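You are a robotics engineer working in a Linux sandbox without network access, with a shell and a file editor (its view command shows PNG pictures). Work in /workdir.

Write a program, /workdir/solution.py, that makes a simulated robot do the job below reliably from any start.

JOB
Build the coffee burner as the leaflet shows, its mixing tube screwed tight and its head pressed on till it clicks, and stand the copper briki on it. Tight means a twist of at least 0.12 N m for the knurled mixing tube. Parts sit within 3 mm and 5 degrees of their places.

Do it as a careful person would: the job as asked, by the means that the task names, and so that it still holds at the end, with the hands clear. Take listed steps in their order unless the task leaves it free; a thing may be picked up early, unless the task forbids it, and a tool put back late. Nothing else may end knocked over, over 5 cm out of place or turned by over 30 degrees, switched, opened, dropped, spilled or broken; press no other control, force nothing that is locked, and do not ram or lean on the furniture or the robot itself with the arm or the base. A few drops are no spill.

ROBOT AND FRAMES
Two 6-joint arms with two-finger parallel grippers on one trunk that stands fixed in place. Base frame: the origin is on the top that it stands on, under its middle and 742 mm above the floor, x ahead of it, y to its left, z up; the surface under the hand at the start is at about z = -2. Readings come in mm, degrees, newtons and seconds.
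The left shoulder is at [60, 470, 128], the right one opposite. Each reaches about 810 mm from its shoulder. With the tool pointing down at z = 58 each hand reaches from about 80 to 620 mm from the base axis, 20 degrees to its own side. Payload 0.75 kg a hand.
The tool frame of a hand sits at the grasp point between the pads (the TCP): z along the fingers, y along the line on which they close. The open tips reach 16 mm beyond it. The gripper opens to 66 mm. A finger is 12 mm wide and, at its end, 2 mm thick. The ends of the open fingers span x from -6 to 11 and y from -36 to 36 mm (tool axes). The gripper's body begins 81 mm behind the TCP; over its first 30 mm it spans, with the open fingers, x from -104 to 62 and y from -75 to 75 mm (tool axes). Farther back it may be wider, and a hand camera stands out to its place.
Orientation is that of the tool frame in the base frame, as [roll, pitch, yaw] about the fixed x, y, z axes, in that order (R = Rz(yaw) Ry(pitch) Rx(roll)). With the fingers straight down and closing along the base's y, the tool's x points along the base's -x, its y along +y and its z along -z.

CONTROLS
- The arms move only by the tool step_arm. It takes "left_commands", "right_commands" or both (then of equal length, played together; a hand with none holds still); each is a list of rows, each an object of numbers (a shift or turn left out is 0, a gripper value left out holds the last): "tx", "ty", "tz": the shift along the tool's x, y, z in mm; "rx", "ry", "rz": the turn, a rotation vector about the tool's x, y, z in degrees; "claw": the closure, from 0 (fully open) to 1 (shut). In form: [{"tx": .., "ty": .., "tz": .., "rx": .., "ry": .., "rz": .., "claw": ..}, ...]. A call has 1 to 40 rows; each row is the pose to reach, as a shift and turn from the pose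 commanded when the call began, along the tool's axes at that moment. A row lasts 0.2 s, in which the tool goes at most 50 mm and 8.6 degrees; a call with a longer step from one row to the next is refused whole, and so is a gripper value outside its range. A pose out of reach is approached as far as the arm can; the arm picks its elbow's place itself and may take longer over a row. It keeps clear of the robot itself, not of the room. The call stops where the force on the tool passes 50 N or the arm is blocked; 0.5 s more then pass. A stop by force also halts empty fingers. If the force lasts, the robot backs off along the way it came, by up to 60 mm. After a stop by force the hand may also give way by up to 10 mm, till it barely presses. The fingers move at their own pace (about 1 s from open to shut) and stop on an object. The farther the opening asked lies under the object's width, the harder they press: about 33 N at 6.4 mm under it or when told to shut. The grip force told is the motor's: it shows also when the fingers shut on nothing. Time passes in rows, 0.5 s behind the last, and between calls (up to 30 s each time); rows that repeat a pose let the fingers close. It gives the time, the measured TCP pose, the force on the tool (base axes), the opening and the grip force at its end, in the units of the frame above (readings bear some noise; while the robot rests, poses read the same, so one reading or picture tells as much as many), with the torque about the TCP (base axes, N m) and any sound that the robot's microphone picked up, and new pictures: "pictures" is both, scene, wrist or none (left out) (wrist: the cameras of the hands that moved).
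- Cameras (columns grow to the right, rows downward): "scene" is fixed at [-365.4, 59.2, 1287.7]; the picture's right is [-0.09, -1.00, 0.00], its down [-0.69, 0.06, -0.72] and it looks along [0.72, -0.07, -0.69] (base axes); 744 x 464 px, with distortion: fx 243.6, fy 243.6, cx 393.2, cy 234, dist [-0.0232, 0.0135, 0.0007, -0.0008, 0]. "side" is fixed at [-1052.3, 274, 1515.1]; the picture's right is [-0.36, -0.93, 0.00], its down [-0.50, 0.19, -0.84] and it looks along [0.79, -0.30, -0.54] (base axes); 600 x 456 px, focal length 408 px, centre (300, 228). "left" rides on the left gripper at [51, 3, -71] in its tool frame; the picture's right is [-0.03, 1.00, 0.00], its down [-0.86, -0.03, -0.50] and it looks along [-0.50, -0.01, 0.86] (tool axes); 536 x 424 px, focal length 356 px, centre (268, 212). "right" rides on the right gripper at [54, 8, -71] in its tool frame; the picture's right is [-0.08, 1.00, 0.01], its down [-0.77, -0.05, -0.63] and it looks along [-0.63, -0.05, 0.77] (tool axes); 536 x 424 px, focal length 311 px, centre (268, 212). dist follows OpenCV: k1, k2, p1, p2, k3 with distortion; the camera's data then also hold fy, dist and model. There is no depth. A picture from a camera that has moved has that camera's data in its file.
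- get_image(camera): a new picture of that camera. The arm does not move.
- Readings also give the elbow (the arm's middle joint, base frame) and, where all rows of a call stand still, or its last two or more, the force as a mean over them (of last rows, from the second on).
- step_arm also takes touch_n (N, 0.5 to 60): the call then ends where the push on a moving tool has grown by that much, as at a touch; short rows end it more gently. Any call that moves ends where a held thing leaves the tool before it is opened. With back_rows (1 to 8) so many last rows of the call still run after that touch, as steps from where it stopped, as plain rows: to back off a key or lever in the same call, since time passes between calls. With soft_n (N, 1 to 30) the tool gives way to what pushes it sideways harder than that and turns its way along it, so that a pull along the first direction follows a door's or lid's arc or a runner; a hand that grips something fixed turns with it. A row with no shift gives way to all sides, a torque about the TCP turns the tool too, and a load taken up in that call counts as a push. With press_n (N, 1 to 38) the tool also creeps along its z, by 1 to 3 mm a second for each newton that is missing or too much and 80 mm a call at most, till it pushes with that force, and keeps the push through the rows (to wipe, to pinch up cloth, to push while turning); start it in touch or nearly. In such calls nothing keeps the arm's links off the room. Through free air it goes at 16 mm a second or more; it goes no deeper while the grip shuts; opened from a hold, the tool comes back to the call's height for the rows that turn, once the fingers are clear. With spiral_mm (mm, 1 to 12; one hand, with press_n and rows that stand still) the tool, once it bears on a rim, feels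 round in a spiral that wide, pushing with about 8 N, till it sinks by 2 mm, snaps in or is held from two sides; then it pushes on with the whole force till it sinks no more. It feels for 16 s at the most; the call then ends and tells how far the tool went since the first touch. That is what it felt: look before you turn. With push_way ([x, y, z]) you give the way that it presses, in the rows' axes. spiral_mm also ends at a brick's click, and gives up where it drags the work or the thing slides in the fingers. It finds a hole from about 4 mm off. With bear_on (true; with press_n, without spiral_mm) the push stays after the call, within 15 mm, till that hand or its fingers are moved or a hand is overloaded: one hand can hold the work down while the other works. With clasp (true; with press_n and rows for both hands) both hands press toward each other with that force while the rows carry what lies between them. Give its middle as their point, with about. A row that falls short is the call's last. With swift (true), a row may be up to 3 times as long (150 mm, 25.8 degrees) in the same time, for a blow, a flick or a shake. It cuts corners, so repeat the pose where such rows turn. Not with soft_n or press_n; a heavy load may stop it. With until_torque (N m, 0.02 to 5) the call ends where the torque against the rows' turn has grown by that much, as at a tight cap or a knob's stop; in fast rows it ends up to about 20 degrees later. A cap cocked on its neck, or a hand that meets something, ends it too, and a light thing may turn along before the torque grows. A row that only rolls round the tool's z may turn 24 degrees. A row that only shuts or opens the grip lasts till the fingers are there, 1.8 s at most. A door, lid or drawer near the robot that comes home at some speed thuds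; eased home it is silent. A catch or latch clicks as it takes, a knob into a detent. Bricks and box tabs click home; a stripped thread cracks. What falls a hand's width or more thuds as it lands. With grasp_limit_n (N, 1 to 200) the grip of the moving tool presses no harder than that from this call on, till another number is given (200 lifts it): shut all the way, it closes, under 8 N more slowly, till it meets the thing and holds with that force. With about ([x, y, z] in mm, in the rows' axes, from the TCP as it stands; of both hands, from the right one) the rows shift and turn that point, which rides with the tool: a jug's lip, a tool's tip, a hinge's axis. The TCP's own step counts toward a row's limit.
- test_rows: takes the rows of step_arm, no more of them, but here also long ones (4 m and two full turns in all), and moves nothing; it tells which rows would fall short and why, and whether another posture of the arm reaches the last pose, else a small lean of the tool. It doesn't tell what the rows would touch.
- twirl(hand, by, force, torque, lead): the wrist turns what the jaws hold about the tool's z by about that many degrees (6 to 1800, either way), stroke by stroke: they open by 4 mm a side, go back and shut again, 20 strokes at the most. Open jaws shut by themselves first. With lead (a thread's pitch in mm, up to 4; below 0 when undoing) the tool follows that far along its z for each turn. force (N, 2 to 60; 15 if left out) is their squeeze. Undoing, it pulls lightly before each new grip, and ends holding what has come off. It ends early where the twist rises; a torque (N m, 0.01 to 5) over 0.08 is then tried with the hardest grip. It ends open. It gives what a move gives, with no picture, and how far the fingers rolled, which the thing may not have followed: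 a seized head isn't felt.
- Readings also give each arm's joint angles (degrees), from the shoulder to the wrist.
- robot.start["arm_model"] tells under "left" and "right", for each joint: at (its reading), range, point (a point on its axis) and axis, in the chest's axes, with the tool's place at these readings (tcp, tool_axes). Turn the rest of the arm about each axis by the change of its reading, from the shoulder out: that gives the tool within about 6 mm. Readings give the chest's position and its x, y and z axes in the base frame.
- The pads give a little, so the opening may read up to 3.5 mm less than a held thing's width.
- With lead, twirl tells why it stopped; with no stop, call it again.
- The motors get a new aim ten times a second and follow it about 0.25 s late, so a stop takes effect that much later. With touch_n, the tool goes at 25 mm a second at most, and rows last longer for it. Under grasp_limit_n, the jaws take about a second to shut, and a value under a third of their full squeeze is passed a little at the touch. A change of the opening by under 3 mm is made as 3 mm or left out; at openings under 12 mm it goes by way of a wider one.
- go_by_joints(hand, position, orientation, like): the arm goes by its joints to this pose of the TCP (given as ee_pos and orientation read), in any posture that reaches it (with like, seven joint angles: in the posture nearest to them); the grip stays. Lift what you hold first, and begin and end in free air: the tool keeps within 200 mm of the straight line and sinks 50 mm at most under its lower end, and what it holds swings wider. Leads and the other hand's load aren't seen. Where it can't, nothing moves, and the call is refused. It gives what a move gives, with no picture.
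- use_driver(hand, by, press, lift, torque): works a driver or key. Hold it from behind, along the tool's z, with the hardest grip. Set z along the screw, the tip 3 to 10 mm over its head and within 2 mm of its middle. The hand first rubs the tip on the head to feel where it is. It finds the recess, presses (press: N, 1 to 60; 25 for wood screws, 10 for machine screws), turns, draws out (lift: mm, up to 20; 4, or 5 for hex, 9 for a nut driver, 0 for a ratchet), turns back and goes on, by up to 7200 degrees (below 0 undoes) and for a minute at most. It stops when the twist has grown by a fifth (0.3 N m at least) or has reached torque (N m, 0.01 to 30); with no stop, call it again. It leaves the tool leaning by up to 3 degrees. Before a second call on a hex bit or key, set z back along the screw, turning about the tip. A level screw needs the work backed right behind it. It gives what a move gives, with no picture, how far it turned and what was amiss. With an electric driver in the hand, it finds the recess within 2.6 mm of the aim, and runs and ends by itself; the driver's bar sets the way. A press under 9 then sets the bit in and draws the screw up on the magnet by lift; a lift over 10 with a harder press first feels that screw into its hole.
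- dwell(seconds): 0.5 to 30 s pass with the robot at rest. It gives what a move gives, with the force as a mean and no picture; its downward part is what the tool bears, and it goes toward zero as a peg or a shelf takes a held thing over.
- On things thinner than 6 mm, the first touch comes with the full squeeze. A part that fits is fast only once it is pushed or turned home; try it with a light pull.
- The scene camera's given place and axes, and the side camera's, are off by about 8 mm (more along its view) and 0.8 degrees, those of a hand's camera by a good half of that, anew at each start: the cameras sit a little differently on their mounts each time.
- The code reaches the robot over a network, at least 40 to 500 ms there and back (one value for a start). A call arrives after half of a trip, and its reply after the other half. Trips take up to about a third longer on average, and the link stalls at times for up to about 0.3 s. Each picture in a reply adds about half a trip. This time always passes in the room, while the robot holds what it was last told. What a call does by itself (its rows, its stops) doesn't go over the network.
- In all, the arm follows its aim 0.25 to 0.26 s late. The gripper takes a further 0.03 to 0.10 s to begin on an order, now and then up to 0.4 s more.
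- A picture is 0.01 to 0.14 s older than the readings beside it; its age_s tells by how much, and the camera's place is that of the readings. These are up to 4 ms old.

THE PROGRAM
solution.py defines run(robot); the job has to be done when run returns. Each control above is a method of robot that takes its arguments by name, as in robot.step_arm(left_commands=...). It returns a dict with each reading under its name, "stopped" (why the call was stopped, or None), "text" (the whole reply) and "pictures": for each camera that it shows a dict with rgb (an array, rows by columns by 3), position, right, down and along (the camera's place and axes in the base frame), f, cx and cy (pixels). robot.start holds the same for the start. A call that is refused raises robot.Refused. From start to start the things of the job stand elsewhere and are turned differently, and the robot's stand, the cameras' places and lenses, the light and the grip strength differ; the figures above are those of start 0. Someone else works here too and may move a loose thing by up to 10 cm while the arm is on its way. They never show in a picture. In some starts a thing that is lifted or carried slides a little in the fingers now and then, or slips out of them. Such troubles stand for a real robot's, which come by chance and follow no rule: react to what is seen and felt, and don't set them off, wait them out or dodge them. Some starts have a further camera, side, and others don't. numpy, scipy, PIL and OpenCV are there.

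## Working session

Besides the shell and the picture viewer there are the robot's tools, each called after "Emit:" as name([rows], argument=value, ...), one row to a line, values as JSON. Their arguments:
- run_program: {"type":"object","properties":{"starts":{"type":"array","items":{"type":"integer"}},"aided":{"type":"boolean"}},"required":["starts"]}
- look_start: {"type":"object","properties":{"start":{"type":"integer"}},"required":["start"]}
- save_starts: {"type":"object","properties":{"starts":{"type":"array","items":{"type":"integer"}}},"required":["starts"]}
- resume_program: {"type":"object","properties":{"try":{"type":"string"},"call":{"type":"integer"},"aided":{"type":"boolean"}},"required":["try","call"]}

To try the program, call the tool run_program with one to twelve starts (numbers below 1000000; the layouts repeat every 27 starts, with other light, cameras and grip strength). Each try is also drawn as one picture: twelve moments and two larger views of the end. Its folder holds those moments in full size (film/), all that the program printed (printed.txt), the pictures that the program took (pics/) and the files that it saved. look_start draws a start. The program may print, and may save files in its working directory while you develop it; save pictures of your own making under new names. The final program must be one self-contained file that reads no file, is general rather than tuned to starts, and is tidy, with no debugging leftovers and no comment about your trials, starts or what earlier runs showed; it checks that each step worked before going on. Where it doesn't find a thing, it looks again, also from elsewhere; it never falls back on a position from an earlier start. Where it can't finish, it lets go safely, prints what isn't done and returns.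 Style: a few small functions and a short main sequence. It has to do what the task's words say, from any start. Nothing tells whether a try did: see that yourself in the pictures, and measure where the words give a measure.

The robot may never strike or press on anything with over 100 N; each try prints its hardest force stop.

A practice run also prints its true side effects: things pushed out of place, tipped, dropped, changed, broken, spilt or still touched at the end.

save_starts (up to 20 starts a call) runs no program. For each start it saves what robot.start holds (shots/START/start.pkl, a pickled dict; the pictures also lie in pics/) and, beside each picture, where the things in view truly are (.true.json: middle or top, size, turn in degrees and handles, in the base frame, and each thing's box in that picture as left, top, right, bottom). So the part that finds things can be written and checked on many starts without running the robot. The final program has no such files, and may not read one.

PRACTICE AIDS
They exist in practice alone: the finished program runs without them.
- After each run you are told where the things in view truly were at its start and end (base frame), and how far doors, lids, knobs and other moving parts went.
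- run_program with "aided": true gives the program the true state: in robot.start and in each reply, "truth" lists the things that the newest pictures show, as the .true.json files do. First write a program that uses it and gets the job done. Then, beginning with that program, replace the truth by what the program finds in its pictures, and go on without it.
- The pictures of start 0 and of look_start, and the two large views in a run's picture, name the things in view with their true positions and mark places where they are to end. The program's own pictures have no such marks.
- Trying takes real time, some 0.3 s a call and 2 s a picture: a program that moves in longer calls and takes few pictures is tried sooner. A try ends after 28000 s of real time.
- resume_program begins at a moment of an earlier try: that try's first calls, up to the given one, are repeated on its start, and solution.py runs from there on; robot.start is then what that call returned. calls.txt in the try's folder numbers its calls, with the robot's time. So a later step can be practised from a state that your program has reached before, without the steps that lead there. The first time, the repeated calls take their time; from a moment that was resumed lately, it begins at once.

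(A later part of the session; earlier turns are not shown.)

```bash
cd /workdir; cat src/a_geo.py src/b_shapes.py src/c_vis.py
```

```text
"""Builds the coffee burner (tube, head, cap, four pot rests) and stands the briki on it.

Lengths are in mm and angles in radians. A pose is a 4 x 4 matrix in the base frame.
"""
from collections import namedtuple
from functools import lru_cache
from itertools import chain, product

import cv2
import numpy as np
from numpy.linalg import inv, norm
from scipy.linalg import block_diag
from scipy.optimize import least_squares
from scipy.spatial import ConvexHull
from scipy.spatial.transform import Rotation


class Trouble(Exception):
    """A step did not work out."""


# ---------------------------------------------------------------- geometry

UP = np.array([0.0, 0.0, 1.0])


def frame(shift=(0, 0, 0), turn=None):
    T = np.eye(4)
    T[:3, 3] = shift
    if turn is not None:
        T[:3, :3] = Rotation.from_rotvec(np.array(turn, float)).as_matrix()
    return T


def unframe(T):
    return np.r_[T[:3, 3], Rotation.from_matrix(T[:3, :3]).as_rotvec()]


def rot(axis, angle):
    i, j = {'x': (1, 2), 'y': (2, 0), 'z': (0, 1)}[axis]
    T = np.eye(4)
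    T[i, i] = T[j, j] = np.cos(angle)
    T[j, i] = np.sin(angle)
    T[i, j] = -T[j, i]
    return T


def up(height):
    return frame(height * UP)


def turns(n):
    return [rot('z', 2 * np.pi * k / n) for k in range(n)]


def apply(T, points):
    return np.asarray(points, float) @ T[:3, :3].T + T[:3, 3]


def apart(A, B):
    return norm(A[:3, 3] - B[:3, 3])


def spread(pose, sigmas, axes=None):
    """Covariance of a pose that may shift along and turn about `axes` (by default those of the base)."""
    T = inv(pose) @ (frame(pose[:3, 3]) if axes is None else axes)
    R = T[:3, :3]
    A = np.block([[R, np.cross(T[:3, 3], R.T).T], [np.zeros((3, 3)), R]]) * sigmas
    return A @ A.T


# ---------------------------------------------------------------- kinematics

SIDE = {'left': -1.0, 'right': 1.0}
UPPER, FORE, TOOL, CRANK = 305.9, 300.0, 199.8, np.radians(11.22)
LOWEST, HIGHEST = np.radians([[-170, -90, 25, -165, 12, -168], [170, 67, 147, 165, 122, 168]])


def shoulder(hand):
    return np.array([60.0, -470.0 * SIDE[hand], 128.0])


def upper_arm(hand, q):
    return frame(shoulder(hand)) @ rot('z', q[0]) @ rot('y', q[1] + CRANK)


def forward(hand, q):
    forearm = upper_arm(hand, q) @ up(UPPER) @ rot('y', q[2] - CRANK) @ up(FORE)
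    return forearm @ rot('z', q[3]) @ rot('y', q[4]) @ rot('z', q[5]) @ up(TOOL)


def inverse(hand, T):
    w = T[:3, 3] - TOOL * T[:3, 2] - shoulder(hand)
    bend = np.arccos(min(1, (w @ w - UPPER ** 2 - FORE ** 2) / (2 * UPPER * FORE)))
    lean = np.arctan2(np.hypot(w[0], w[1]), w[2]) - np.arctan2(FORE * np.sin(bend), UPPER + FORE * np.cos(bend))
    waist = np.arctan2(w[1], w[0])
    M = (rot('z', waist) @ rot('y', lean + bend)).T @ T
    return np.array([waist, lean - CRANK, bend + CRANK, np.arctan2(M[1, 2], M[0, 2]),
                     np.arctan2(np.hypot(M[0, 2], M[1, 2]), M[2, 2]), np.arctan2(M[2, 1], -M[2, 0])])


def jacobian(hand, q, point):
    """How a point that rides with the tool shifts and turns per radian of each joint."""
    back = inv(forward(hand, q)) @ frame(point)
    return np.array([unframe(frame(-point) @ forward(hand, q + e) @ back) for e in 1e-5 * np.eye(6)]).T / 1e-5


def read_pose(reply, hand):
    turn = Rotation.from_euler('xyz', reply[hand + '_orientation'], degrees=True)
    return frame(reply[hand + '_ee_pos'], turn.as_rotvec())


def read_joints(reply, hand):
    """The joint readings, which come rounded, sharpened with the pose reading."""
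    s = SIDE[hand]
    q = np.radians(np.delete(reply[hand + '_joint angles'], 2) * [s, 1, 1, s, 1, s])
    T, F = read_pose(reply, hand), forward(hand, q)
    noise = np.repeat([0.2, 1e-3], 3)
    miss = np.r_[T[:3, 3] - F[:3, 3], unframe(T @ inv(F))[3:]] / noise
    J = jacobian(hand, q, T[:3, 3]) / noise[:, None]
    return q + np.linalg.solve(J.T @ J + np.eye(6) / 5e-4 ** 2, J.T @ miss)


def overhead(hand, swing, reach, height):
    """Joints for a hand that points down, swung toward the middle by so many degrees."""
    T = frame(shoulder(hand) * (1, 1, 0)) @ rot('z', np.radians(swing) * SIDE[hand]) @ frame((reach, 0, height))
    return inverse(hand, T @ rot('y', np.pi + 0.15))


# ---------------------------------------------------------------- shapes

def lathe(*rings, sides=36):
    a = np.arange(sides) * 2 * np.pi / sides
    return np.vstack([np.c_[r * np.cos(a), r * np.sin(a), np.full(sides, z)] for r, z in rings])


def box(xs, ys, zs):
    return np.array(list(product(xs, ys, zs)), float)


class Shape:
    """A union of convex pieces, with points along the edges that a camera can see, and `inner` and `outer` ones.

    `rims` are the edges of hollows. `shade` tells whether the faces look darker (-1) or lighter (1) than
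    what is behind them, or either (0); the first `bright` pieces have light tops.
    """

    def __init__(self, pieces, rims=(), bright=0, shade=-1, step=2.0, size=1.0):
        self.pieces = [size * p for p in pieces]
        self.corners = np.vstack(self.pieces)
        self.low, self.high = self.corners.min(0), self.corners.max(0)
        hulls = [ConvexHull(p) for p in self.pieces]
        self.planes = [np.unique(h.equations.round(5), axis=0) for h in hulls]
        cloud = np.random.default_rng(0).uniform(self.low, self.high, (2000, 3))
        gaps = self.gaps(cloud).min(1)
        self.inner, self.outer = cloud[gaps < -1][:80], cloud[gaps > 4][:30]
        lines = []
        for rim in rims:
            normal = UP * np.sign(np.cross(rim[1] - rim[0], rim[2] - rim[1]))
            lines += [(size * a, size * b, normal, normal, -1, 1, -1) for a, b in zip(rim, np.roll(rim, -1, 0))]
        for k, h in enumerate(hulls):
            for i, j in zip(np.repeat(np.arange(h.nsimplex), 3), h.neighbors.ravel()):
                n1, n2 = h.equations[i, :3], h.equations[j, :3]
                a, b = h.points[np.intersect1d(h.simplices[i], h.simplices[j])]
                if n1 @ n2 < 0.9999 and np.cross(n1, n2) @ (b - a) > 0:
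                    lines.append((a, b, n1, n2, *(1 if k < bright and n[2] > 0.9 else shade for n in (n1, n2)), k))
        rows = []
        for a, b, *faces in lines:
            n = max(1, round(norm(b - a) / step))
            rows += [np.hstack([a + (b - a) * (i + 0.5) / n, (b - a) / norm(b - a), *faces]) for i in range(n)]
        rows = np.array(rows)
        piece = rows[:, 14:]
        seam = (self.gaps(rows[:, :3]) < 0.02) & (piece != np.arange(len(pieces))) & (piece >= 0)
        crease = self.gaps(rows[:, :3] + 0.1 * (rows[:, 6:9] + rows[:, 9:12])) < 0
        rows = rows[~seam.any(1) | crease.any(1)]
        self.points, self.along, self.n1, self.n2, self.shades, self.piece = np.split(rows, [3, 6, 9, 12, 14], axis=1)

    def gaps(self, points):
        """About how far each point lies outside each piece."""
        return np.array([(points @ p[:, :3].T + p[:, 3]).max(1) for p in self.planes]).T

    def hides(self, eye, points, grow=-0.05):
        hidden = np.zeros(len(points), bool)
        for p in self.planes:
            slope = (points - eye) @ p[:, :3].T + 1e-9
            t = (grow - p[:, :3] @ eye - p[:, 3]) / slope
            hidden |= np.where(slope < 0, t, 0).max(1) < np.minimum(np.where(slope > 0, t, 1).min(1), 1)
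        return hidden

    def edges(self, eye):
        """The edge points seen from `eye`, their directions, and the signs of their steps in brightness and depth."""
        view = eye - self.points
        a, b = (view * self.n1).sum(1) > 0, (view * self.n2).sum(1) > 0
        step = np.sign(a * self.shades[:, 0] - b * self.shades[:, 1])
        side_on = norm(np.cross(self.along, view), axis=1) / norm(view, axis=1)  # foreshortened edges keep fewer points
        i = np.flatnonzero(((a != b) | (step != 0)) & (side_on > 0.25 + np.arange(len(view)) * 0.37 % 0.6))
        i = i[~self.hides(eye, self.points[i]) | (self.piece[i, 0] < 0)]
        return self.points[i], self.along[i], np.c_[step, 1 * a - b][i]


def make_shapes(size):
    """The kit at a given scale. Each part has its origin under its foot."""
    socket = box((39.6, 60.4), (-5.45, 5.45), (91.4, 112))
    slot = np.array([(42, -3, 112), (58, -3, 112), (58, 3, 112), (42, 3, 112)])
    knob = apply(rot('z', -np.pi / 4) @ up(81.5) @ rot('y', np.pi / 2), lathe((5, 44), (5, 74), sides=12))
    body = [lathe((62.7, 88.6), (62.7, 93.4), sides=72), *[apply(t, socket) for t in turns(4)], knob,
            lathe((60, 0), (60, 4)), lathe((45, 3), (45, 88.6)), lathe((4.75, 91.4), (4.75, 101.3), sides=16)]
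    arm = np.vstack([box([-7], (-2, 2), (58.3, 68.6)), box([-36], (-2, 2), (63.4, 68.6))])
    handle = apply(frame((24.2, 0, 49.8)) @ rot('y', 1.174), lathe((3.5, 0), (3.5, 90), sides=12))
    kit = {
        'body': dict(pieces=body, rims=[lathe((60.9, 93.4), sides=72)] + [apply(t, slot) for t in turns(4)],
                     bright=5, step=3),
        'tube': dict(pieces=[lathe((11, 0), (11, 32)), lathe((7.1, 32), (7.1, 38.8), (5.7, 40.2))],
                     rims=[lathe((5.1, 40.2)), lathe((6.5, 0))[::-1]], shade=0),
        'head': dict(pieces=[lathe((21.2, 0), (21.2, 15), sides=48)], rims=[lathe((16.5, 15)), lathe((7.2, 9.1))],
                     bright=1, shade=0),
        'cap': dict(pieces=[lathe((21.8, 8), (21.8, 12.7), sides=64), lathe((15, 0), (15.5, 8))]),
        'rest': dict(pieces=[box((-7, 7), (-2, 2), (0, 68.6)), arm], step=1.5),
        'briki': dict(pieces=[lathe((22.7, 48.5), (27, 62.5)), lathe((27.2, 0), (28.7, 1.8), (22.7, 48.5)), handle],
                      rims=[lathe((24.2, 62.5))], bright=1, shade=0, step=2.5),
        'rack': dict(pieces=[box((-26, 26), (-70, 70), (0, 21))], step=3)}
    return {kind: Shape(**drawing, size=size) for kind, drawing in kit.items()}


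def fingers(opening, length=54):
    tip, root = box((-1.6, 8.2), (0.05, 1.6), [15.5]), box((-21.2, 18.9), (5.46, 25.6), [-38.3])
    finger = np.vstack([tip, tip + (root - tip) * length / 54]) + (0, opening / 2, 0)
    return [finger, finger * (1, -1, 1)]


def hand_balls(opening):
    """Balls (x, y, z, radius) that fill the gripper, in the tool frame."""
    t = np.linspace(0, 1, 10)[:, None] ** 1.5
    balls = [(1 - t) * [x0, s * (opening / 2 + 1.5), 14, 2] + t * [x1, s * (opening / 2 + 19), -55, 13]
             for x0, x1 in ((0, -20), (7, 18)) for s in (1, -1)]
    return np.vstack(balls + [(0, y, -95, 23) for y in (-56, -28, 0, 28, 56)]
                     + [(48, 0, -85, 20), (-82, 0, -127, 35), (-45, 0, -135, 25), (0, 0, -140, 38), (0, 0, -170, 38)])


OPEN = 66.0
TIP = np.array([3.3, 0, 15.5])  # the point between the finger tips, in the tool frame
OPEN_FINGERS = Shape(fingers(OPEN), step=1)
MAST = Shape([lathe((56, -10), (52, 45)), box((-35, 35), (-35, 35), (45, 60)), lathe((35, 60), (35, 98)),
              np.vstack([lathe((21, 98)), lathe((21, 650)) - (150, 0, 0)])], step=50)
PEDESTAL = Shape([lathe((100, -140), (100, -100), (72, -60), (72, 30)), box((-200, 105), (-105, 105), (-150, -142))],
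                 step=50)
LEAFLET = Shape([np.vstack([box((0, 205), (-225, 225), [0]), box([102], (-225, 225), [282])])], shade=0, step=8)


# ---------------------------------------------------------------- fitting shapes to pictures

BLOOM = 0.5  # by how many pixels blur may swell or shrink an outline
BL = []  # DEBUG
NUDGES = [frame(e[:3], e[3:]) for e in 1e-4 * np.eye(6)]


def sample(image, pixels, mode=cv2.INTER_LINEAR):
    pixels = np.asarray(pixels, np.float32)
    values = cv2.remap(image, pixels.reshape(len(pixels), -1, 2), None, mode)
    return values.reshape(pixels.shape[:-1] + image.shape[2:])


class Picture:
    """A picture from a hand's camera, and where its fingers leave it `free`."""

    def __init__(self, arm, data):
        self.arm, self.joints, self.opening = arm, arm.joints, arm.opening
        self.rgb = np.ascontiguousarray(data['rgb'])
        self.f = data['f']
        self.centre = np.array([data['cx'], data['cy']]) - 0.5
        self.colour = cv2.blur(np.log(self.rgb + np.float32(25)) * 100, (3, 3)).astype(np.int16)
        self.free = np.ones(self.rgb.shape[:2], np.uint8)

    @property
    def pose(self):
        return forward(self.arm.hand, self.joints + self.arm.offset) @ self.arm.eye

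    def project(self, points):
        return points[..., :2] / np.maximum(points[..., 2:], 1.0) * self.f + self.centre

    def without(self, pieces):
        """What is left free by these convex pieces (camera frame)."""
        free = self.free.copy()
        for piece in pieces:
            cv2.fillConvexPoly(free, cv2.convexHull(self.project(piece).clip(-3e4, 3e4).astype(np.int32)), 0)
        return cv2.erode(free, np.ones((9, 9)), borderValue=0)

    def mask_fingers(self):
        self.free = self.without([apply(inv(self.arm.eye), finger) for finger in fingers(self.opening, 80)])


@lru_cache(6)
def edge_maps(pic):
    """A picture's smoothed tones and, for each of twelve directions, each pixel's distance to such an edge."""
    tone = cv2.GaussianBlur(np.sqrt(pic.rgb + np.float32(60)) * 26, (0, 0), 0.7)
    gx, gy = cv2.Sobel(tone, -1, 1, 0), cv2.Sobel(tone, -1, 0, 1)
    way = np.arctan2(2 * (gx * gy).sum(2), (gx * gx - gy * gy).sum(2)) / 2
    plain = cv2.Canny(gx.astype(np.int16), gy.astype(np.int16), 28, 50, L2gradient=True) == 0
    masks = [plain | (np.abs(np.sin(way - k * np.pi / 12)) > 0.3) for k in range(12)]
    return tone, np.array([cv2.distanceTransform(m.astype(np.uint8), cv2.DIST_L2, 3) for m in masks], np.float16)


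def outline(shape, pic, T, others=()):
    """Visible edge pixels of a shape at pose T (camera frame): normals, motion with the shape, brightness step."""
    points, along, step = shape.edges(inv(T)[:3, 3])
    seen = apply(T, points)
    pixels = pic.project(seen)
    tangent = pic.project(apply(T, points + 0.1 * along)) - pixels
    keep = (seen[:, 2] > 30) & (sample(pic.free, pixels, cv2.INTER_NEAREST) > 0)
    for other, pose in others:
        keep &= ~other.hides(inv(pose)[:3, 3], apply(inv(pose), seen), 1.0)
    normal = (tangent[:, ::-1] * [1, -1])[keep] / norm(tangent[keep], axis=1)[:, None]
    flow = np.stack([(pic.project(apply(T @ nudge, points)) - pixels)[keep] / 1e-4 for nudge in NUDGES], -1)
    return pixels[keep], normal, flow, step[keep]


def edges_across(pic, pixels, normal, step, reach):
    """Offsets, credit (0 to 1) and contrast of the picture's edges along the normals of an outline."""
    s = np.arange(-reach - 1, reach + 1.1, 0.5)
    line = pixels[:, None] + s[:, None] * normal[:, None]
    tone = sum(sample(edge_maps(pic)[0], line + k * (normal[:, ::-1] * [1, -1])[:, None]) for k in (-1, 0, 1)) / 3
    rise = (tone[:, 3:] - tone[:, :-3]) / 1.5
    contrast = norm(rise * (rise * step[:, None, None] >= 0), axis=2)
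    a, b, c = contrast[:, :-2], contrast[:, 1:-1], contrast[:, 2:]
    peak = (b > a) & (b >= c)
    offset = s[2:-3] + 0.25 + 0.25 * (c - a) / np.maximum(2 * b - a - c, 1e-6) * peak
    return offset, peak * b ** 3 / (b ** 3 + 9.0 ** 3), b


def snap(shape, pic, T, guess, cov, others):
    """Pulls an outline onto the nearest edges. Gives the pose, its information and how well each point matched."""
    prior = block_diag(inv(cov), 1 / BLOOM ** 2)
    for blur in (2.5, 1.5, 1.0, 0.7):
        pixels, normal, flow, steps = outline(shape, pic, T, others)
        if len(pixels) < 12:
            return T, np.zeros((6, 6)), np.zeros(1)
        J = np.c_[np.einsum('ni,nij->nj', normal, flow), steps[:, 1]]
        offset, credit, contrast = edges_across(pic, pixels, normal, steps[:, 0], np.ceil(3 * blur))
        pull, change = prior[:, :6] @ unframe(inv(guess) @ T), np.zeros(7)
        for _ in range(4):
            near = credit * np.exp(-0.5 * ((offset - (J @ change)[:, None]) / blur) ** 2)
            aim = (near * contrast * offset).sum(1) / ((near * contrast).sum(1) + 1e-9)
            weighted = J.T * near.max(1) / (2 * blur) ** 2
            change = np.linalg.solve(weighted @ J + prior, weighted @ aim - pull)
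        T = T @ frame(change[:3], change[3:6])
    BL[:] = [change[6]]  # DEBUG
    return T, (weighted @ J)[:6, :6], near.max(1)


def fit(shape, pic, guess, cov, others=()):
    """Searches round a guessed pose (camera frame) for a shape. Gives its pose, information and matched share."""
    pixels, normal, flow, _ = outline(shape, pic, guess, others)
    if len(pixels) < 12:
        return guess, np.zeros((6, 6)), 0.0
    rng, root = np.random.default_rng(0), np.linalg.cholesky(cov)
    some = rng.permutation(len(pixels))[:120]
    way = np.round(np.arctan2(normal[some, 1], normal[some, 0]) * 12 / np.pi).astype(int) % 12
    flow = (flow[some] @ root).reshape(-1, 6)
    _, gain, axes = np.linalg.svd(flow / np.sqrt(len(some)), full_matrices=False)
    trials = 1.3 * rng.normal(size=(3000, 6))
    for blur in (5.0, 3.0, 1.5):
        moved = np.round(pixels[some] + (trials @ flow.T).reshape(len(trials), -1, 2)).astype(int)
        moved = moved.clip(0, np.array(pic.free.shape[::-1]) - 1)
        miss = edge_maps(pic)[1][way, moved[..., 1], moved[..., 0]].astype(np.float32) / blur
        best = trials[np.argsort(0.002 * (trials ** 2).sum(1) - (1 / (1 + miss ** 2)).mean(1))[:60]]
        jitter = (rng.normal(size=(1500, 6)) * 0.6 * blur / np.maximum(gain, blur)) @ axes
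        trials = np.vstack([best, best.repeat(25, 0) + jitter])
    starts = [np.zeros(6)]
    for trial in best:
        if len(starts) < 5 and all(norm(gain * (axes @ (trial - s))) > 3 for s in starts):
            starts.append(trial)
    fits = [snap(shape, pic, guess @ frame(*np.split(root @ s, 2)), guess, cov, others) for s in starts]
    T, info, matched = max(fits, key=lambda f: (f[2] - 0.2).sum())
    return T, info, matched.mean()
```

```bash
cd /workdir; cat src/d_arm.py src/e_bench.py
```

```text
# ---------------------------------------------------------------- moving an arm

FRICTION = np.radians([0.27, 0.14, 0.14, 0.1, 0.1, 0.3])  # how far an unloaded joint trails its aim
STIFFNESS = np.array([230, 230, 220, 100, 100, 45]) * 1e3  # N mm per radian
SCATTER = np.radians([0.1, 0.15, 0.15, 0.14, 0.14, 0.15])  # how exactly a joint comes to rest


def sag(q):
    """How far the arm's weight draws each joint from its aim."""
    (s1, s2, s3, s4), (_, c2, c3, c4) = [f([q[1] + CRANK, q[1] + q[2], q[3], q[4]]) for f in (np.sin, np.cos)]
    return np.radians([0, 0.95 * s1 + 0.6 * s2, 0.6 * s2, -0.35 * s2 * s3 * s4, 0.35 * (c2 * s4 + s2 * c3 * c4), 0])


def friction(q):
    return FRICTION + 0.48 * np.abs(sag(q))


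class Arm:
    """One arm. `joints` and `aim` are in the robot's own reckoning; `q` and `pose` are corrected by `offset`."""

    def __init__(self, robot, hand):
        self.robot, self.hand = robot, hand
        self.offset = np.zeros(6)
        self.held = self.hold = None
        self.gap = self.grip = OPEN  # the last opening asked for, and that at which the fingers last met something
        self.clicked = False
        self.table_tone = None  # the table's colour to its camera
        self.read(robot.start)
        self.aim, self.aim_known = self.joints, False
        camera = robot.start['pictures'][hand]
        axes = Rotation.from_matrix(np.array([camera['right'], camera['down'], camera['along']]).T)
        self.eye = inv(self.pose) @ frame(camera['position'], axes.as_rotvec())

    @property
    def q(self):
        return self.joints + self.offset

    @property
    def pose(self):
        return forward(self.hand, self.q)

    def read(self, reply):
        self.joints, self.opening = read_joints(reply, self.hand), reply[self.hand + '_gripper_width']
        self.clicked |= any(sound in reply.get('heard', '') for sound in ('snap', 'click'))
        if self.held:
            self.held.pose = self.pose @ self.hold
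        return reply

    def rows(self, aims, claw=None):
        """One step_arm call through the given joint aims."""
        start, rows = inv(forward(self.hand, self.aim)), []
        for aim in aims:
            step = unframe(start @ forward(self.hand, aim)) * np.repeat([1, 180 / np.pi], 3)
            rows.append(dict(zip(('tx', 'ty', 'tz', 'rx', 'ry', 'rz'), step.tolist())))
            if claw is not None:
                rows[-1]['claw'] = float(np.clip(claw, 0, 1))
        reply = self.read(self.robot.step_arm(**{self.hand + '_commands': rows}))
        self.aim = aims[-1]
        stopped = reply['stopped'] or 'short by' in reply['text'] and 'out of reach'
        if stopped:
            self.aim, self.aim_known = self.joints - sag(self.q), False
        if self.held and ('left the tool' in reply['text'] or self.opening < self.grip / 2):
            thing, self.held.lost, self.held = self.held, True, None
            raise Trouble(f'the {thing.kind} slipped out of the fingers')
        if stopped:
            raise Trouble(f'the {self.hand} arm fell short ({stopped})')
        return reply

    def regain_aim(self):
        """Rows count from the commanded pose. In free air, this sets that pose anew."""
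        aim = self.joints - sag(self.q) - (0, 0.02, 0, 0, 0, 0)
        T = forward(self.hand, aim)
        angles = Rotation.from_matrix(T[:3, :3]).as_euler('xyz', degrees=True)
        self.read(self.robot.go_by_joints(hand=self.hand, position=T[:3, 3].tolist(), orientation=angles.tolist()))
        self.aim, self.aim_known = aim, True

    def move(self, *path, trim=0):
        """Goes through the joint positions of `path`, allowing for sag and friction."""
        aims = [q - self.offset - sag(q) + trim + friction(q) * (1000 * (q - before)).clip(-1, 1)
                for before, q in zip((self.q, *path), path)]
        steps = []
        for a, b in zip([self.aim] + aims, aims):
            poses = [forward(self.hand, q) for q in np.linspace(a, b, 9)]
            hops = np.array([unframe(inv(p) @ n) for p, n in zip(poses, poses[1:])]) * 8
            count = int(max(norm(hops[:, :3], axis=1).max() / 30, norm(hops[:, 3:], axis=1).max() / 0.13)) + 1
            steps += list(np.linspace(a, b, count + 1)[1:])
        while len(steps) > 20:
            self.rows(steps[:20])
            steps = steps[20:]
        self.rows(steps + steps[-1:])

    def slide(self, goal):
        """Goes straight to a tool pose."""
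        step = unframe(inv(self.pose) @ goal)
        shares = np.linspace(0, 1, 2 + int(norm(step[:3]) / 6))[1:]
        self.move(*[inverse(self.hand, self.pose @ frame(s * step[:3], s * step[3:])) for s in shares])

    def settle(self, goal, tip, across, height=1.5):
        """Nudges as few joints as it can till the point `tip` (tool frame) is within these bounds of its goal."""
        want, trim = inverse(self.hand, goal), 0
        J = jacobian(self.hand, want, apply(goal, tip)) / np.array([[across, across, height, 0.025, 0.025, 0.02]]).T
        for _ in range(16):
            miss = J @ (want - self.q)
            if np.abs(miss).max() < 1:
                return True
            steps = [np.linalg.pinv(J * use) @ miss * use for use in product((0, 1), repeat=6) if any(use)]
            step = min(steps, key=lambda s: norm(miss - J @ s) ** 2 + norm(J * SCATTER * (s != 0)) ** 2 / 3)
            self.move(self.q + step, trim=trim)
            lag, play = self.joints - self.aim - sag(self.q) + trim, friction(self.q) + SCATTER
            trim = (trim - lag + lag.clip(-play, play)).clip(-0.021, 0.021)
        return False

    def sink(self, depth):
        """Lowers the hand by the shoulder alone, so that the other joints stay where they have settled."""
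        lever = norm((self.pose[:3, 3] - shoulder(self.hand))[:2])
        aim = self.joints - sag(self.q) + (0, depth / lever + friction(self.q)[1], 0, 0, 0, 0)
        return self.rows([*np.linspace(self.aim, aim, 4)[1:], aim])

    def wiggle(self, tip, middle, radius):
        """Circles the point `tip` round `middle` by the wrist."""
        turn = np.linalg.pinv(jacobian(self.hand, self.q, tip)[:2] * (0, 0, 0, 1, 1, 0))
        aim = np.r_[self.aim[:3], (self.joints - sag(self.q))[3:]] + turn @ (middle - tip)[:2]
        return self.rows([aim + radius * turn @ (np.cos(a), np.sin(a)) for a in 1.4 * np.arange(9)] + [aim] * 2)

    def press(self, force):
        """Bears down on what the hand touches with so many newtons; 0 takes all load off."""
        aim = self.joints - sag(self.q) - force * jacobian(self.hand, self.q, self.pose[:3, 3])[2] / STIFFNESS
        return self.rows([*np.linspace(self.aim, aim, 4)[1:], aim])

    def roll(self, angle):
        """Turns the last joint alone. Gives the torque on it."""
        aim = self.aim + (0, 0, 0, 0, 0, angle)
        reply = self.rows([*np.linspace(self.aim, aim, 2 + int(abs(angle) / 0.14))[1:], aim])
        return reply[self.hand + '_ft_torque'][2]

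    def set_opening(self, opening):
        self.gap = opening or self.gap
        return self.rows([self.aim] * 3, claw=1 - opening / OPEN)

    def picture(self):
        pic = Picture(self, self.robot.get_image(camera=self.hand)['pictures'][self.hand])
        pic.mask_fingers()
        return pic


# ---------------------------------------------------------------- the bench and what is on it

FAR_EDGE = 530  # the hands stay short of whatever stands behind the table


class Thing:
    def __init__(self, kind, shape, pose=None):
        self.kind, self.shape, self.pose = kind, shape, pose
        self.seat = None  # its pose in the body's frame, once it is on the burner
        self.slot = None  # its place in the rack, till it is set down elsewhere
        self.taken_from = None  # its pose when it was last picked up
        self.lost = False
        self.misses = []  # the hands and grasp poses that have failed on it


def strain(q):
    """How awkward a posture is; infinite beyond the joints' ranges."""
    room = np.minimum(q - LOWEST, HIGHEST - q)
    if room.min() < 0:
        return np.inf
    return (np.exp(-5 * room) + 8 * np.exp(-room * (40, 40, 15, 40, 40, 30))).sum() + 0.2 * abs(q[3]) + 0.05 * abs(q[5])


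def unlike(a, b):
    return norm((a - b) * (1, 2, 2, 1, 1, 0.6))


class Bench:
    """The two arms, and where the things are as far as is known."""

    def __init__(self, robot):
        self.arms = [Arm(robot, hand) for hand in SIDE]
        self.size, self.table, self.shapes = 1.0, -5.0, make_shapes(1.0)
        kinds = ['body', 'briki', 'cap', 'head', 'rack', 'tube'] + ['rest'] * 4
        self.kit = [Thing(kind, self.shapes[kind]) for kind in kinds]
        self.body, self.briki, self.cap, self.head, self.rack, self.tube, *self.rests = self.kit
        self.leaflet = Thing('leaflet', LEAFLET)
        self.fixtures = [self.leaflet, Thing('mast', MAST, np.eye(4)),
                         *[Thing('pedestal', PEDESTAL, frame(shoulder(hand))) for hand in SIDE]]
        self.rng = np.random.default_rng(0)
        self.overview = []  # pictures of the table that are yet to be searched

    @property
    def clicked(self):
        return any(arm.clicked for arm in self.arms)

    def others(self, *things):
        return [t for t in self.kit + self.fixtures if t.pose is not None and t not in things]

    def gaps(self, points, thing):
        """How far each point is from all things but this one."""
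        return np.min([t.shape.gaps(apply(inv(t.pose), points)).min(1) for t in self.others(thing) if not t.lost], 0)

    def set_pose(self, thing, pose):
        thing.pose = pose
        for arm in self.arms:
            if arm.held is thing:
                arm.hold = inv(arm.pose) @ pose
        for part in self.kit:
            if part.seat is not None:
                part.pose = self.body.pose @ part.seat

    def scene(self, arm, camera, *but):
        """The shapes of all things but these, with their poses in the frame of the arm's camera."""
        return [(t.shape, inv(arm.eye) @ arm.hold if t is arm.held else inv(camera) @ t.pose)
                for t in self.others(*but) if not t.lost]

    def match(self, pic, thing, guess, cov):
        """Fits a thing to a picture. Gives its pose, the information on that pose and a score."""
        T, info, score = fit(thing.shape, pic, inv(pic.pose) @ guess, cov, self.scene(pic.arm, pic.pose, thing))
        return pic.pose @ T, info, score

    def clearance(self, arm, q, opening=None, ignore=()):
        """The gap that the arm at joints q, with what it holds, leaves to everything else."""
        T, upper = forward(arm.hand, q), upper_arm(arm.hand, q)
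        balls = hand_balls(arm.opening if opening is None else opening)
        if arm.held and arm.held not in ignore:
            corners = apply(arm.hold, arm.held.shape.corners)
            balls = np.vstack([balls, np.c_[corners, np.zeros(len(corners))][::1 + len(corners) // 40]])
        hand = np.c_[apply(T, balls[:, :3]), balls[:, 3]]
        forearm = np.linspace(np.r_[apply(T, -TOOL * UP), 40], np.r_[apply(upper, UPPER * UP), 35], 8)
        along = apply(inv(upper), hand[:, :3])
        gap = min(40, (norm(along - along.clip(0, UPPER * UP), axis=1) - hand[:, 3]).min() - 55)
        balls = np.vstack([hand, forearm])
        lowest, farthest = (balls[:, 2] - balls[:, 3])[balls[:, 3] > 10].min(), (hand[:, 0] + hand[:, 3]).max()
        gap = min(gap, lowest - self.table, FAR_EDGE - farthest)
        mast_as_reckoned = Thing('mast', MAST, T @ inv(forward(arm.hand, q - arm.offset - sag(q))))
        for thing in self.others(arm.held, *ignore) + [mast_as_reckoned]:
            points = apply(inv(thing.pose), balls[:, :3])
            near = np.maximum(thing.shape.low - points, points - thing.shape.high).max(1) - balls[:, 3] < gap
            if near.any():
                gap = min(gap, (thing.shape.gaps(points[near]).min(1) - balls[near, 3]).min())
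        return gap

    def room(self, arm, q, thing, opening=None):
        """The clearance of an arm that handles this thing. With a pot rest, a finger tip may graze the cap."""
        return self.clearance(arm, q, opening, [thing, self.cap] if thing.kind == 'rest' else [thing])

    def route(self, arm, goal):
        """Joint positions that lead to the goal through free air, grown from both ends; or None."""
        ends = [(forward(arm.hand, q), self.clearance(arm, q) - 2) for q in (arm.q, goal)]

        def free(a, b, margin):
            for q in self.rng.permutation(np.linspace(a, b, 3 + int(norm((b - a) * (35, 35, 30, 15, 15, 10))))):
                T = forward(arm.hand, q)
                if T[2, 3] < min(110, *[end[2, 3] - 3 + 0.2 * apart(T, end) for end, _ in ends]) \
                        or self.clearance(arm, q) < min(margin, *[gap + 0.2 * apart(T, end) for end, gap in ends]):
                    return False
            return True

        if free(arm.q, goal, 25):
            return [goal]
        trees = [[arm.q]], [[goal]]
        for n, margin in enumerate(np.linspace(25, 8, 240)):
            tree, other = trees[n % 2], trees[1 - n % 2]
            branch = tree[self.rng.integers(len(tree))]
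            T = forward(arm.hand, branch[-1])
            shift = self.rng.normal((0, 0, 55), 25) + (shoulder(arm.hand) - T[:3, 3]) * self.rng.uniform(0, 0.15)
            q = inverse(arm.hand, frame(shift) @ T).clip(LOWEST, HIGHEST)
            if free(branch[-1], q, margin):
                tree.append(branch + [q])
                for rest in other[:1] + other[1:][-3:]:
                    if free(q, rest[-1], margin):
                        path = tree[-1] + rest[::-1]
                        return path[-2::-1] if n % 2 else path[1:]
        return None

    def travel(self, arm, goal):
        """Takes an arm to these joints, after the other one has made room."""
        for other in self.arms:
            if other is not arm and abs(other.q[0]) > 0.2:
                self.park(other)
        self.drive(arm, goal)

    def park(self, arm):
        self.drive(arm, overhead(arm.hand, 0, 170, 320))

    def drive(self, arm, goal):
        if not arm.aim_known:
            arm.regain_aim()
        path = self.route(arm, goal)
        if path is None:
            raise Trouble(f'the {arm.hand} arm has no free way')
        arm.move(*path)

    def viewpoints(self, arm, point, distances, stray=0.0):
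        """Random free postures that show a point clear of the fingers. Some keep the hand turned as it is."""
        found = []
        for n in range(2000):
            tilt, spin = frame(turn=self.rng.normal(0, (0.35, 0.35, 0))), rot('z', self.rng.uniform(0, 2 * np.pi))
            T = tilt @ spin @ rot('y', np.pi + 0.2) if n % 6 else arm.pose
            T[:3, 3] = point
            centre = arm.eye[:3, 3] + self.rng.uniform(*distances) * self.rng.normal((-0.34, 0, 0.94), (0, stray, 0))
            q = inverse(arm.hand, T @ frame(-centre))
            if len(found) < 50 and strain(q) < 1.2 and self.clearance(arm, q) > 32:
                found.append(q)
        return found


# ---------------------------------------------------------------- calibration

def calibrate_eye(arm, pics):
    """Finds the camera's place on the hand from the outline of the open fingers."""
    fits = []
    for pic in pics:
        pic.free[:] = 1
        fits.append(fit(OPEN_FINGERS, pic, inv(arm.eye), np.diag([5, 4, 5, 0.006, 0.006, 0.006]) ** 2))
    best = sorted(fits, key=lambda f: -f[2])[:3]
    arm.eye = inv(frame(*np.split(np.median([unframe(arm.eye @ f[0]) for f in best], 0), 2))) @ arm.eye
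    for pic in pics:
        pic.mask_fingers()


def body_views(bench, arm):
    """Pictures of the body from postures that differ as much as can be, each with the body's pose in it."""
    postures = bench.viewpoints(arm, apply(bench.body.pose, 85 * UP), (165, 250))
    views, taken, guess = [], [arm.q], bench.body.pose
    while postures and len(views) < 4 and len(taken) < 7:
        postures.sort(key=lambda q: min(unlike(q, t) for t in taken))
        taken.append(postures.pop())
        bench.travel(arm, taken[-1])
        pic = arm.picture()
        pose, _, _ = bench.match(pic, bench.body, guess, spread(guess, (22, 22, 12, 0.06, 0.06, 0.08), guess @ up(95)))
        pose, info, score = bench.match(pic, bench.body, pose, spread(pose, (4, 4, 6, 0.04, 0.04, 0.08), pose @ up(95)))
        if score > 0.52:
            views.append((pic, inv(pic.pose) @ pose, info))
    return views


def solve_offsets(bench, views):
    """The joint offsets, camera twists, kit size and body pose that explain the views, and each view's misfit."""
    start = bench.body.pose
    sigmas = np.r_[([0.02, 0.015, 0.02, 0.06, 0.04, 0.04] + [0.003] * 3) * 2, 50, 50, 4, 0.2, 0.05]
    floor = spread(np.eye(4), (0.25, 0.25, 0.25, 0.0015, 0.0015, 0.0015), up(95))
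    weights = [inv(np.linalg.cholesky(inv(info) + floor)) for _, _, info in views]

    def body(x):
        return frame(x[18:21]) @ start @ rot('z', x[21])

    def misfits(x):
        rows = []
        for (pic, T, _), weight in zip(views, weights):
            own = x[9 * bench.arms.index(pic.arm):]
            camera = forward(pic.arm.hand, pic.joints + own[:6]) @ frame(turn=own[6:9]) @ pic.arm.eye
            rows.append(weight @ unframe(inv(camera @ frame(T[:3, 3] * x[22]) @ T) @ body(x)))
        return np.array(rows)

    x = least_squares(lambda x: np.r_[misfits(x).ravel(), x / sigmas], np.zeros(23), x_scale=sigmas, method='lm').x
    return x[:18].reshape(2, 9), 1 + x[22], body(x), norm(misfits(x), axis=1)


def calibrate(bench):
    """Brings both arms and the kit's size into one frame, with the body as the target. Gives its pictures."""
    views = [view for arm in bench.arms[::-1] * 2 for view in body_views(bench, arm)]
    while all(sum(view[0].arm is arm for view in views) >= 6 for arm in bench.arms):
        offsets, size, pose, misfit = solve_offsets(bench, views)
        print('cal', np.degrees(offsets).round(1).tolist(), round(size, 3), pose[:3, 3].round(1), misfit.round(1))  # DEBUG
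        if misfit.max() < 7:
            for arm, x in zip(bench.arms, offsets):
                arm.offset, arm.eye = x[:6], frame(turn=x[6:]) @ arm.eye
            bench.size, bench.table, bench.body.pose, bench.shapes = size, pose[2, 3], pose, make_shapes(size)
            for thing in bench.kit:
                thing.shape = bench.shapes[thing.kind]
            return [view[0] for view in views]
        views.pop(misfit.argmax())
    raise Trouble('the views of the body do not agree')
```

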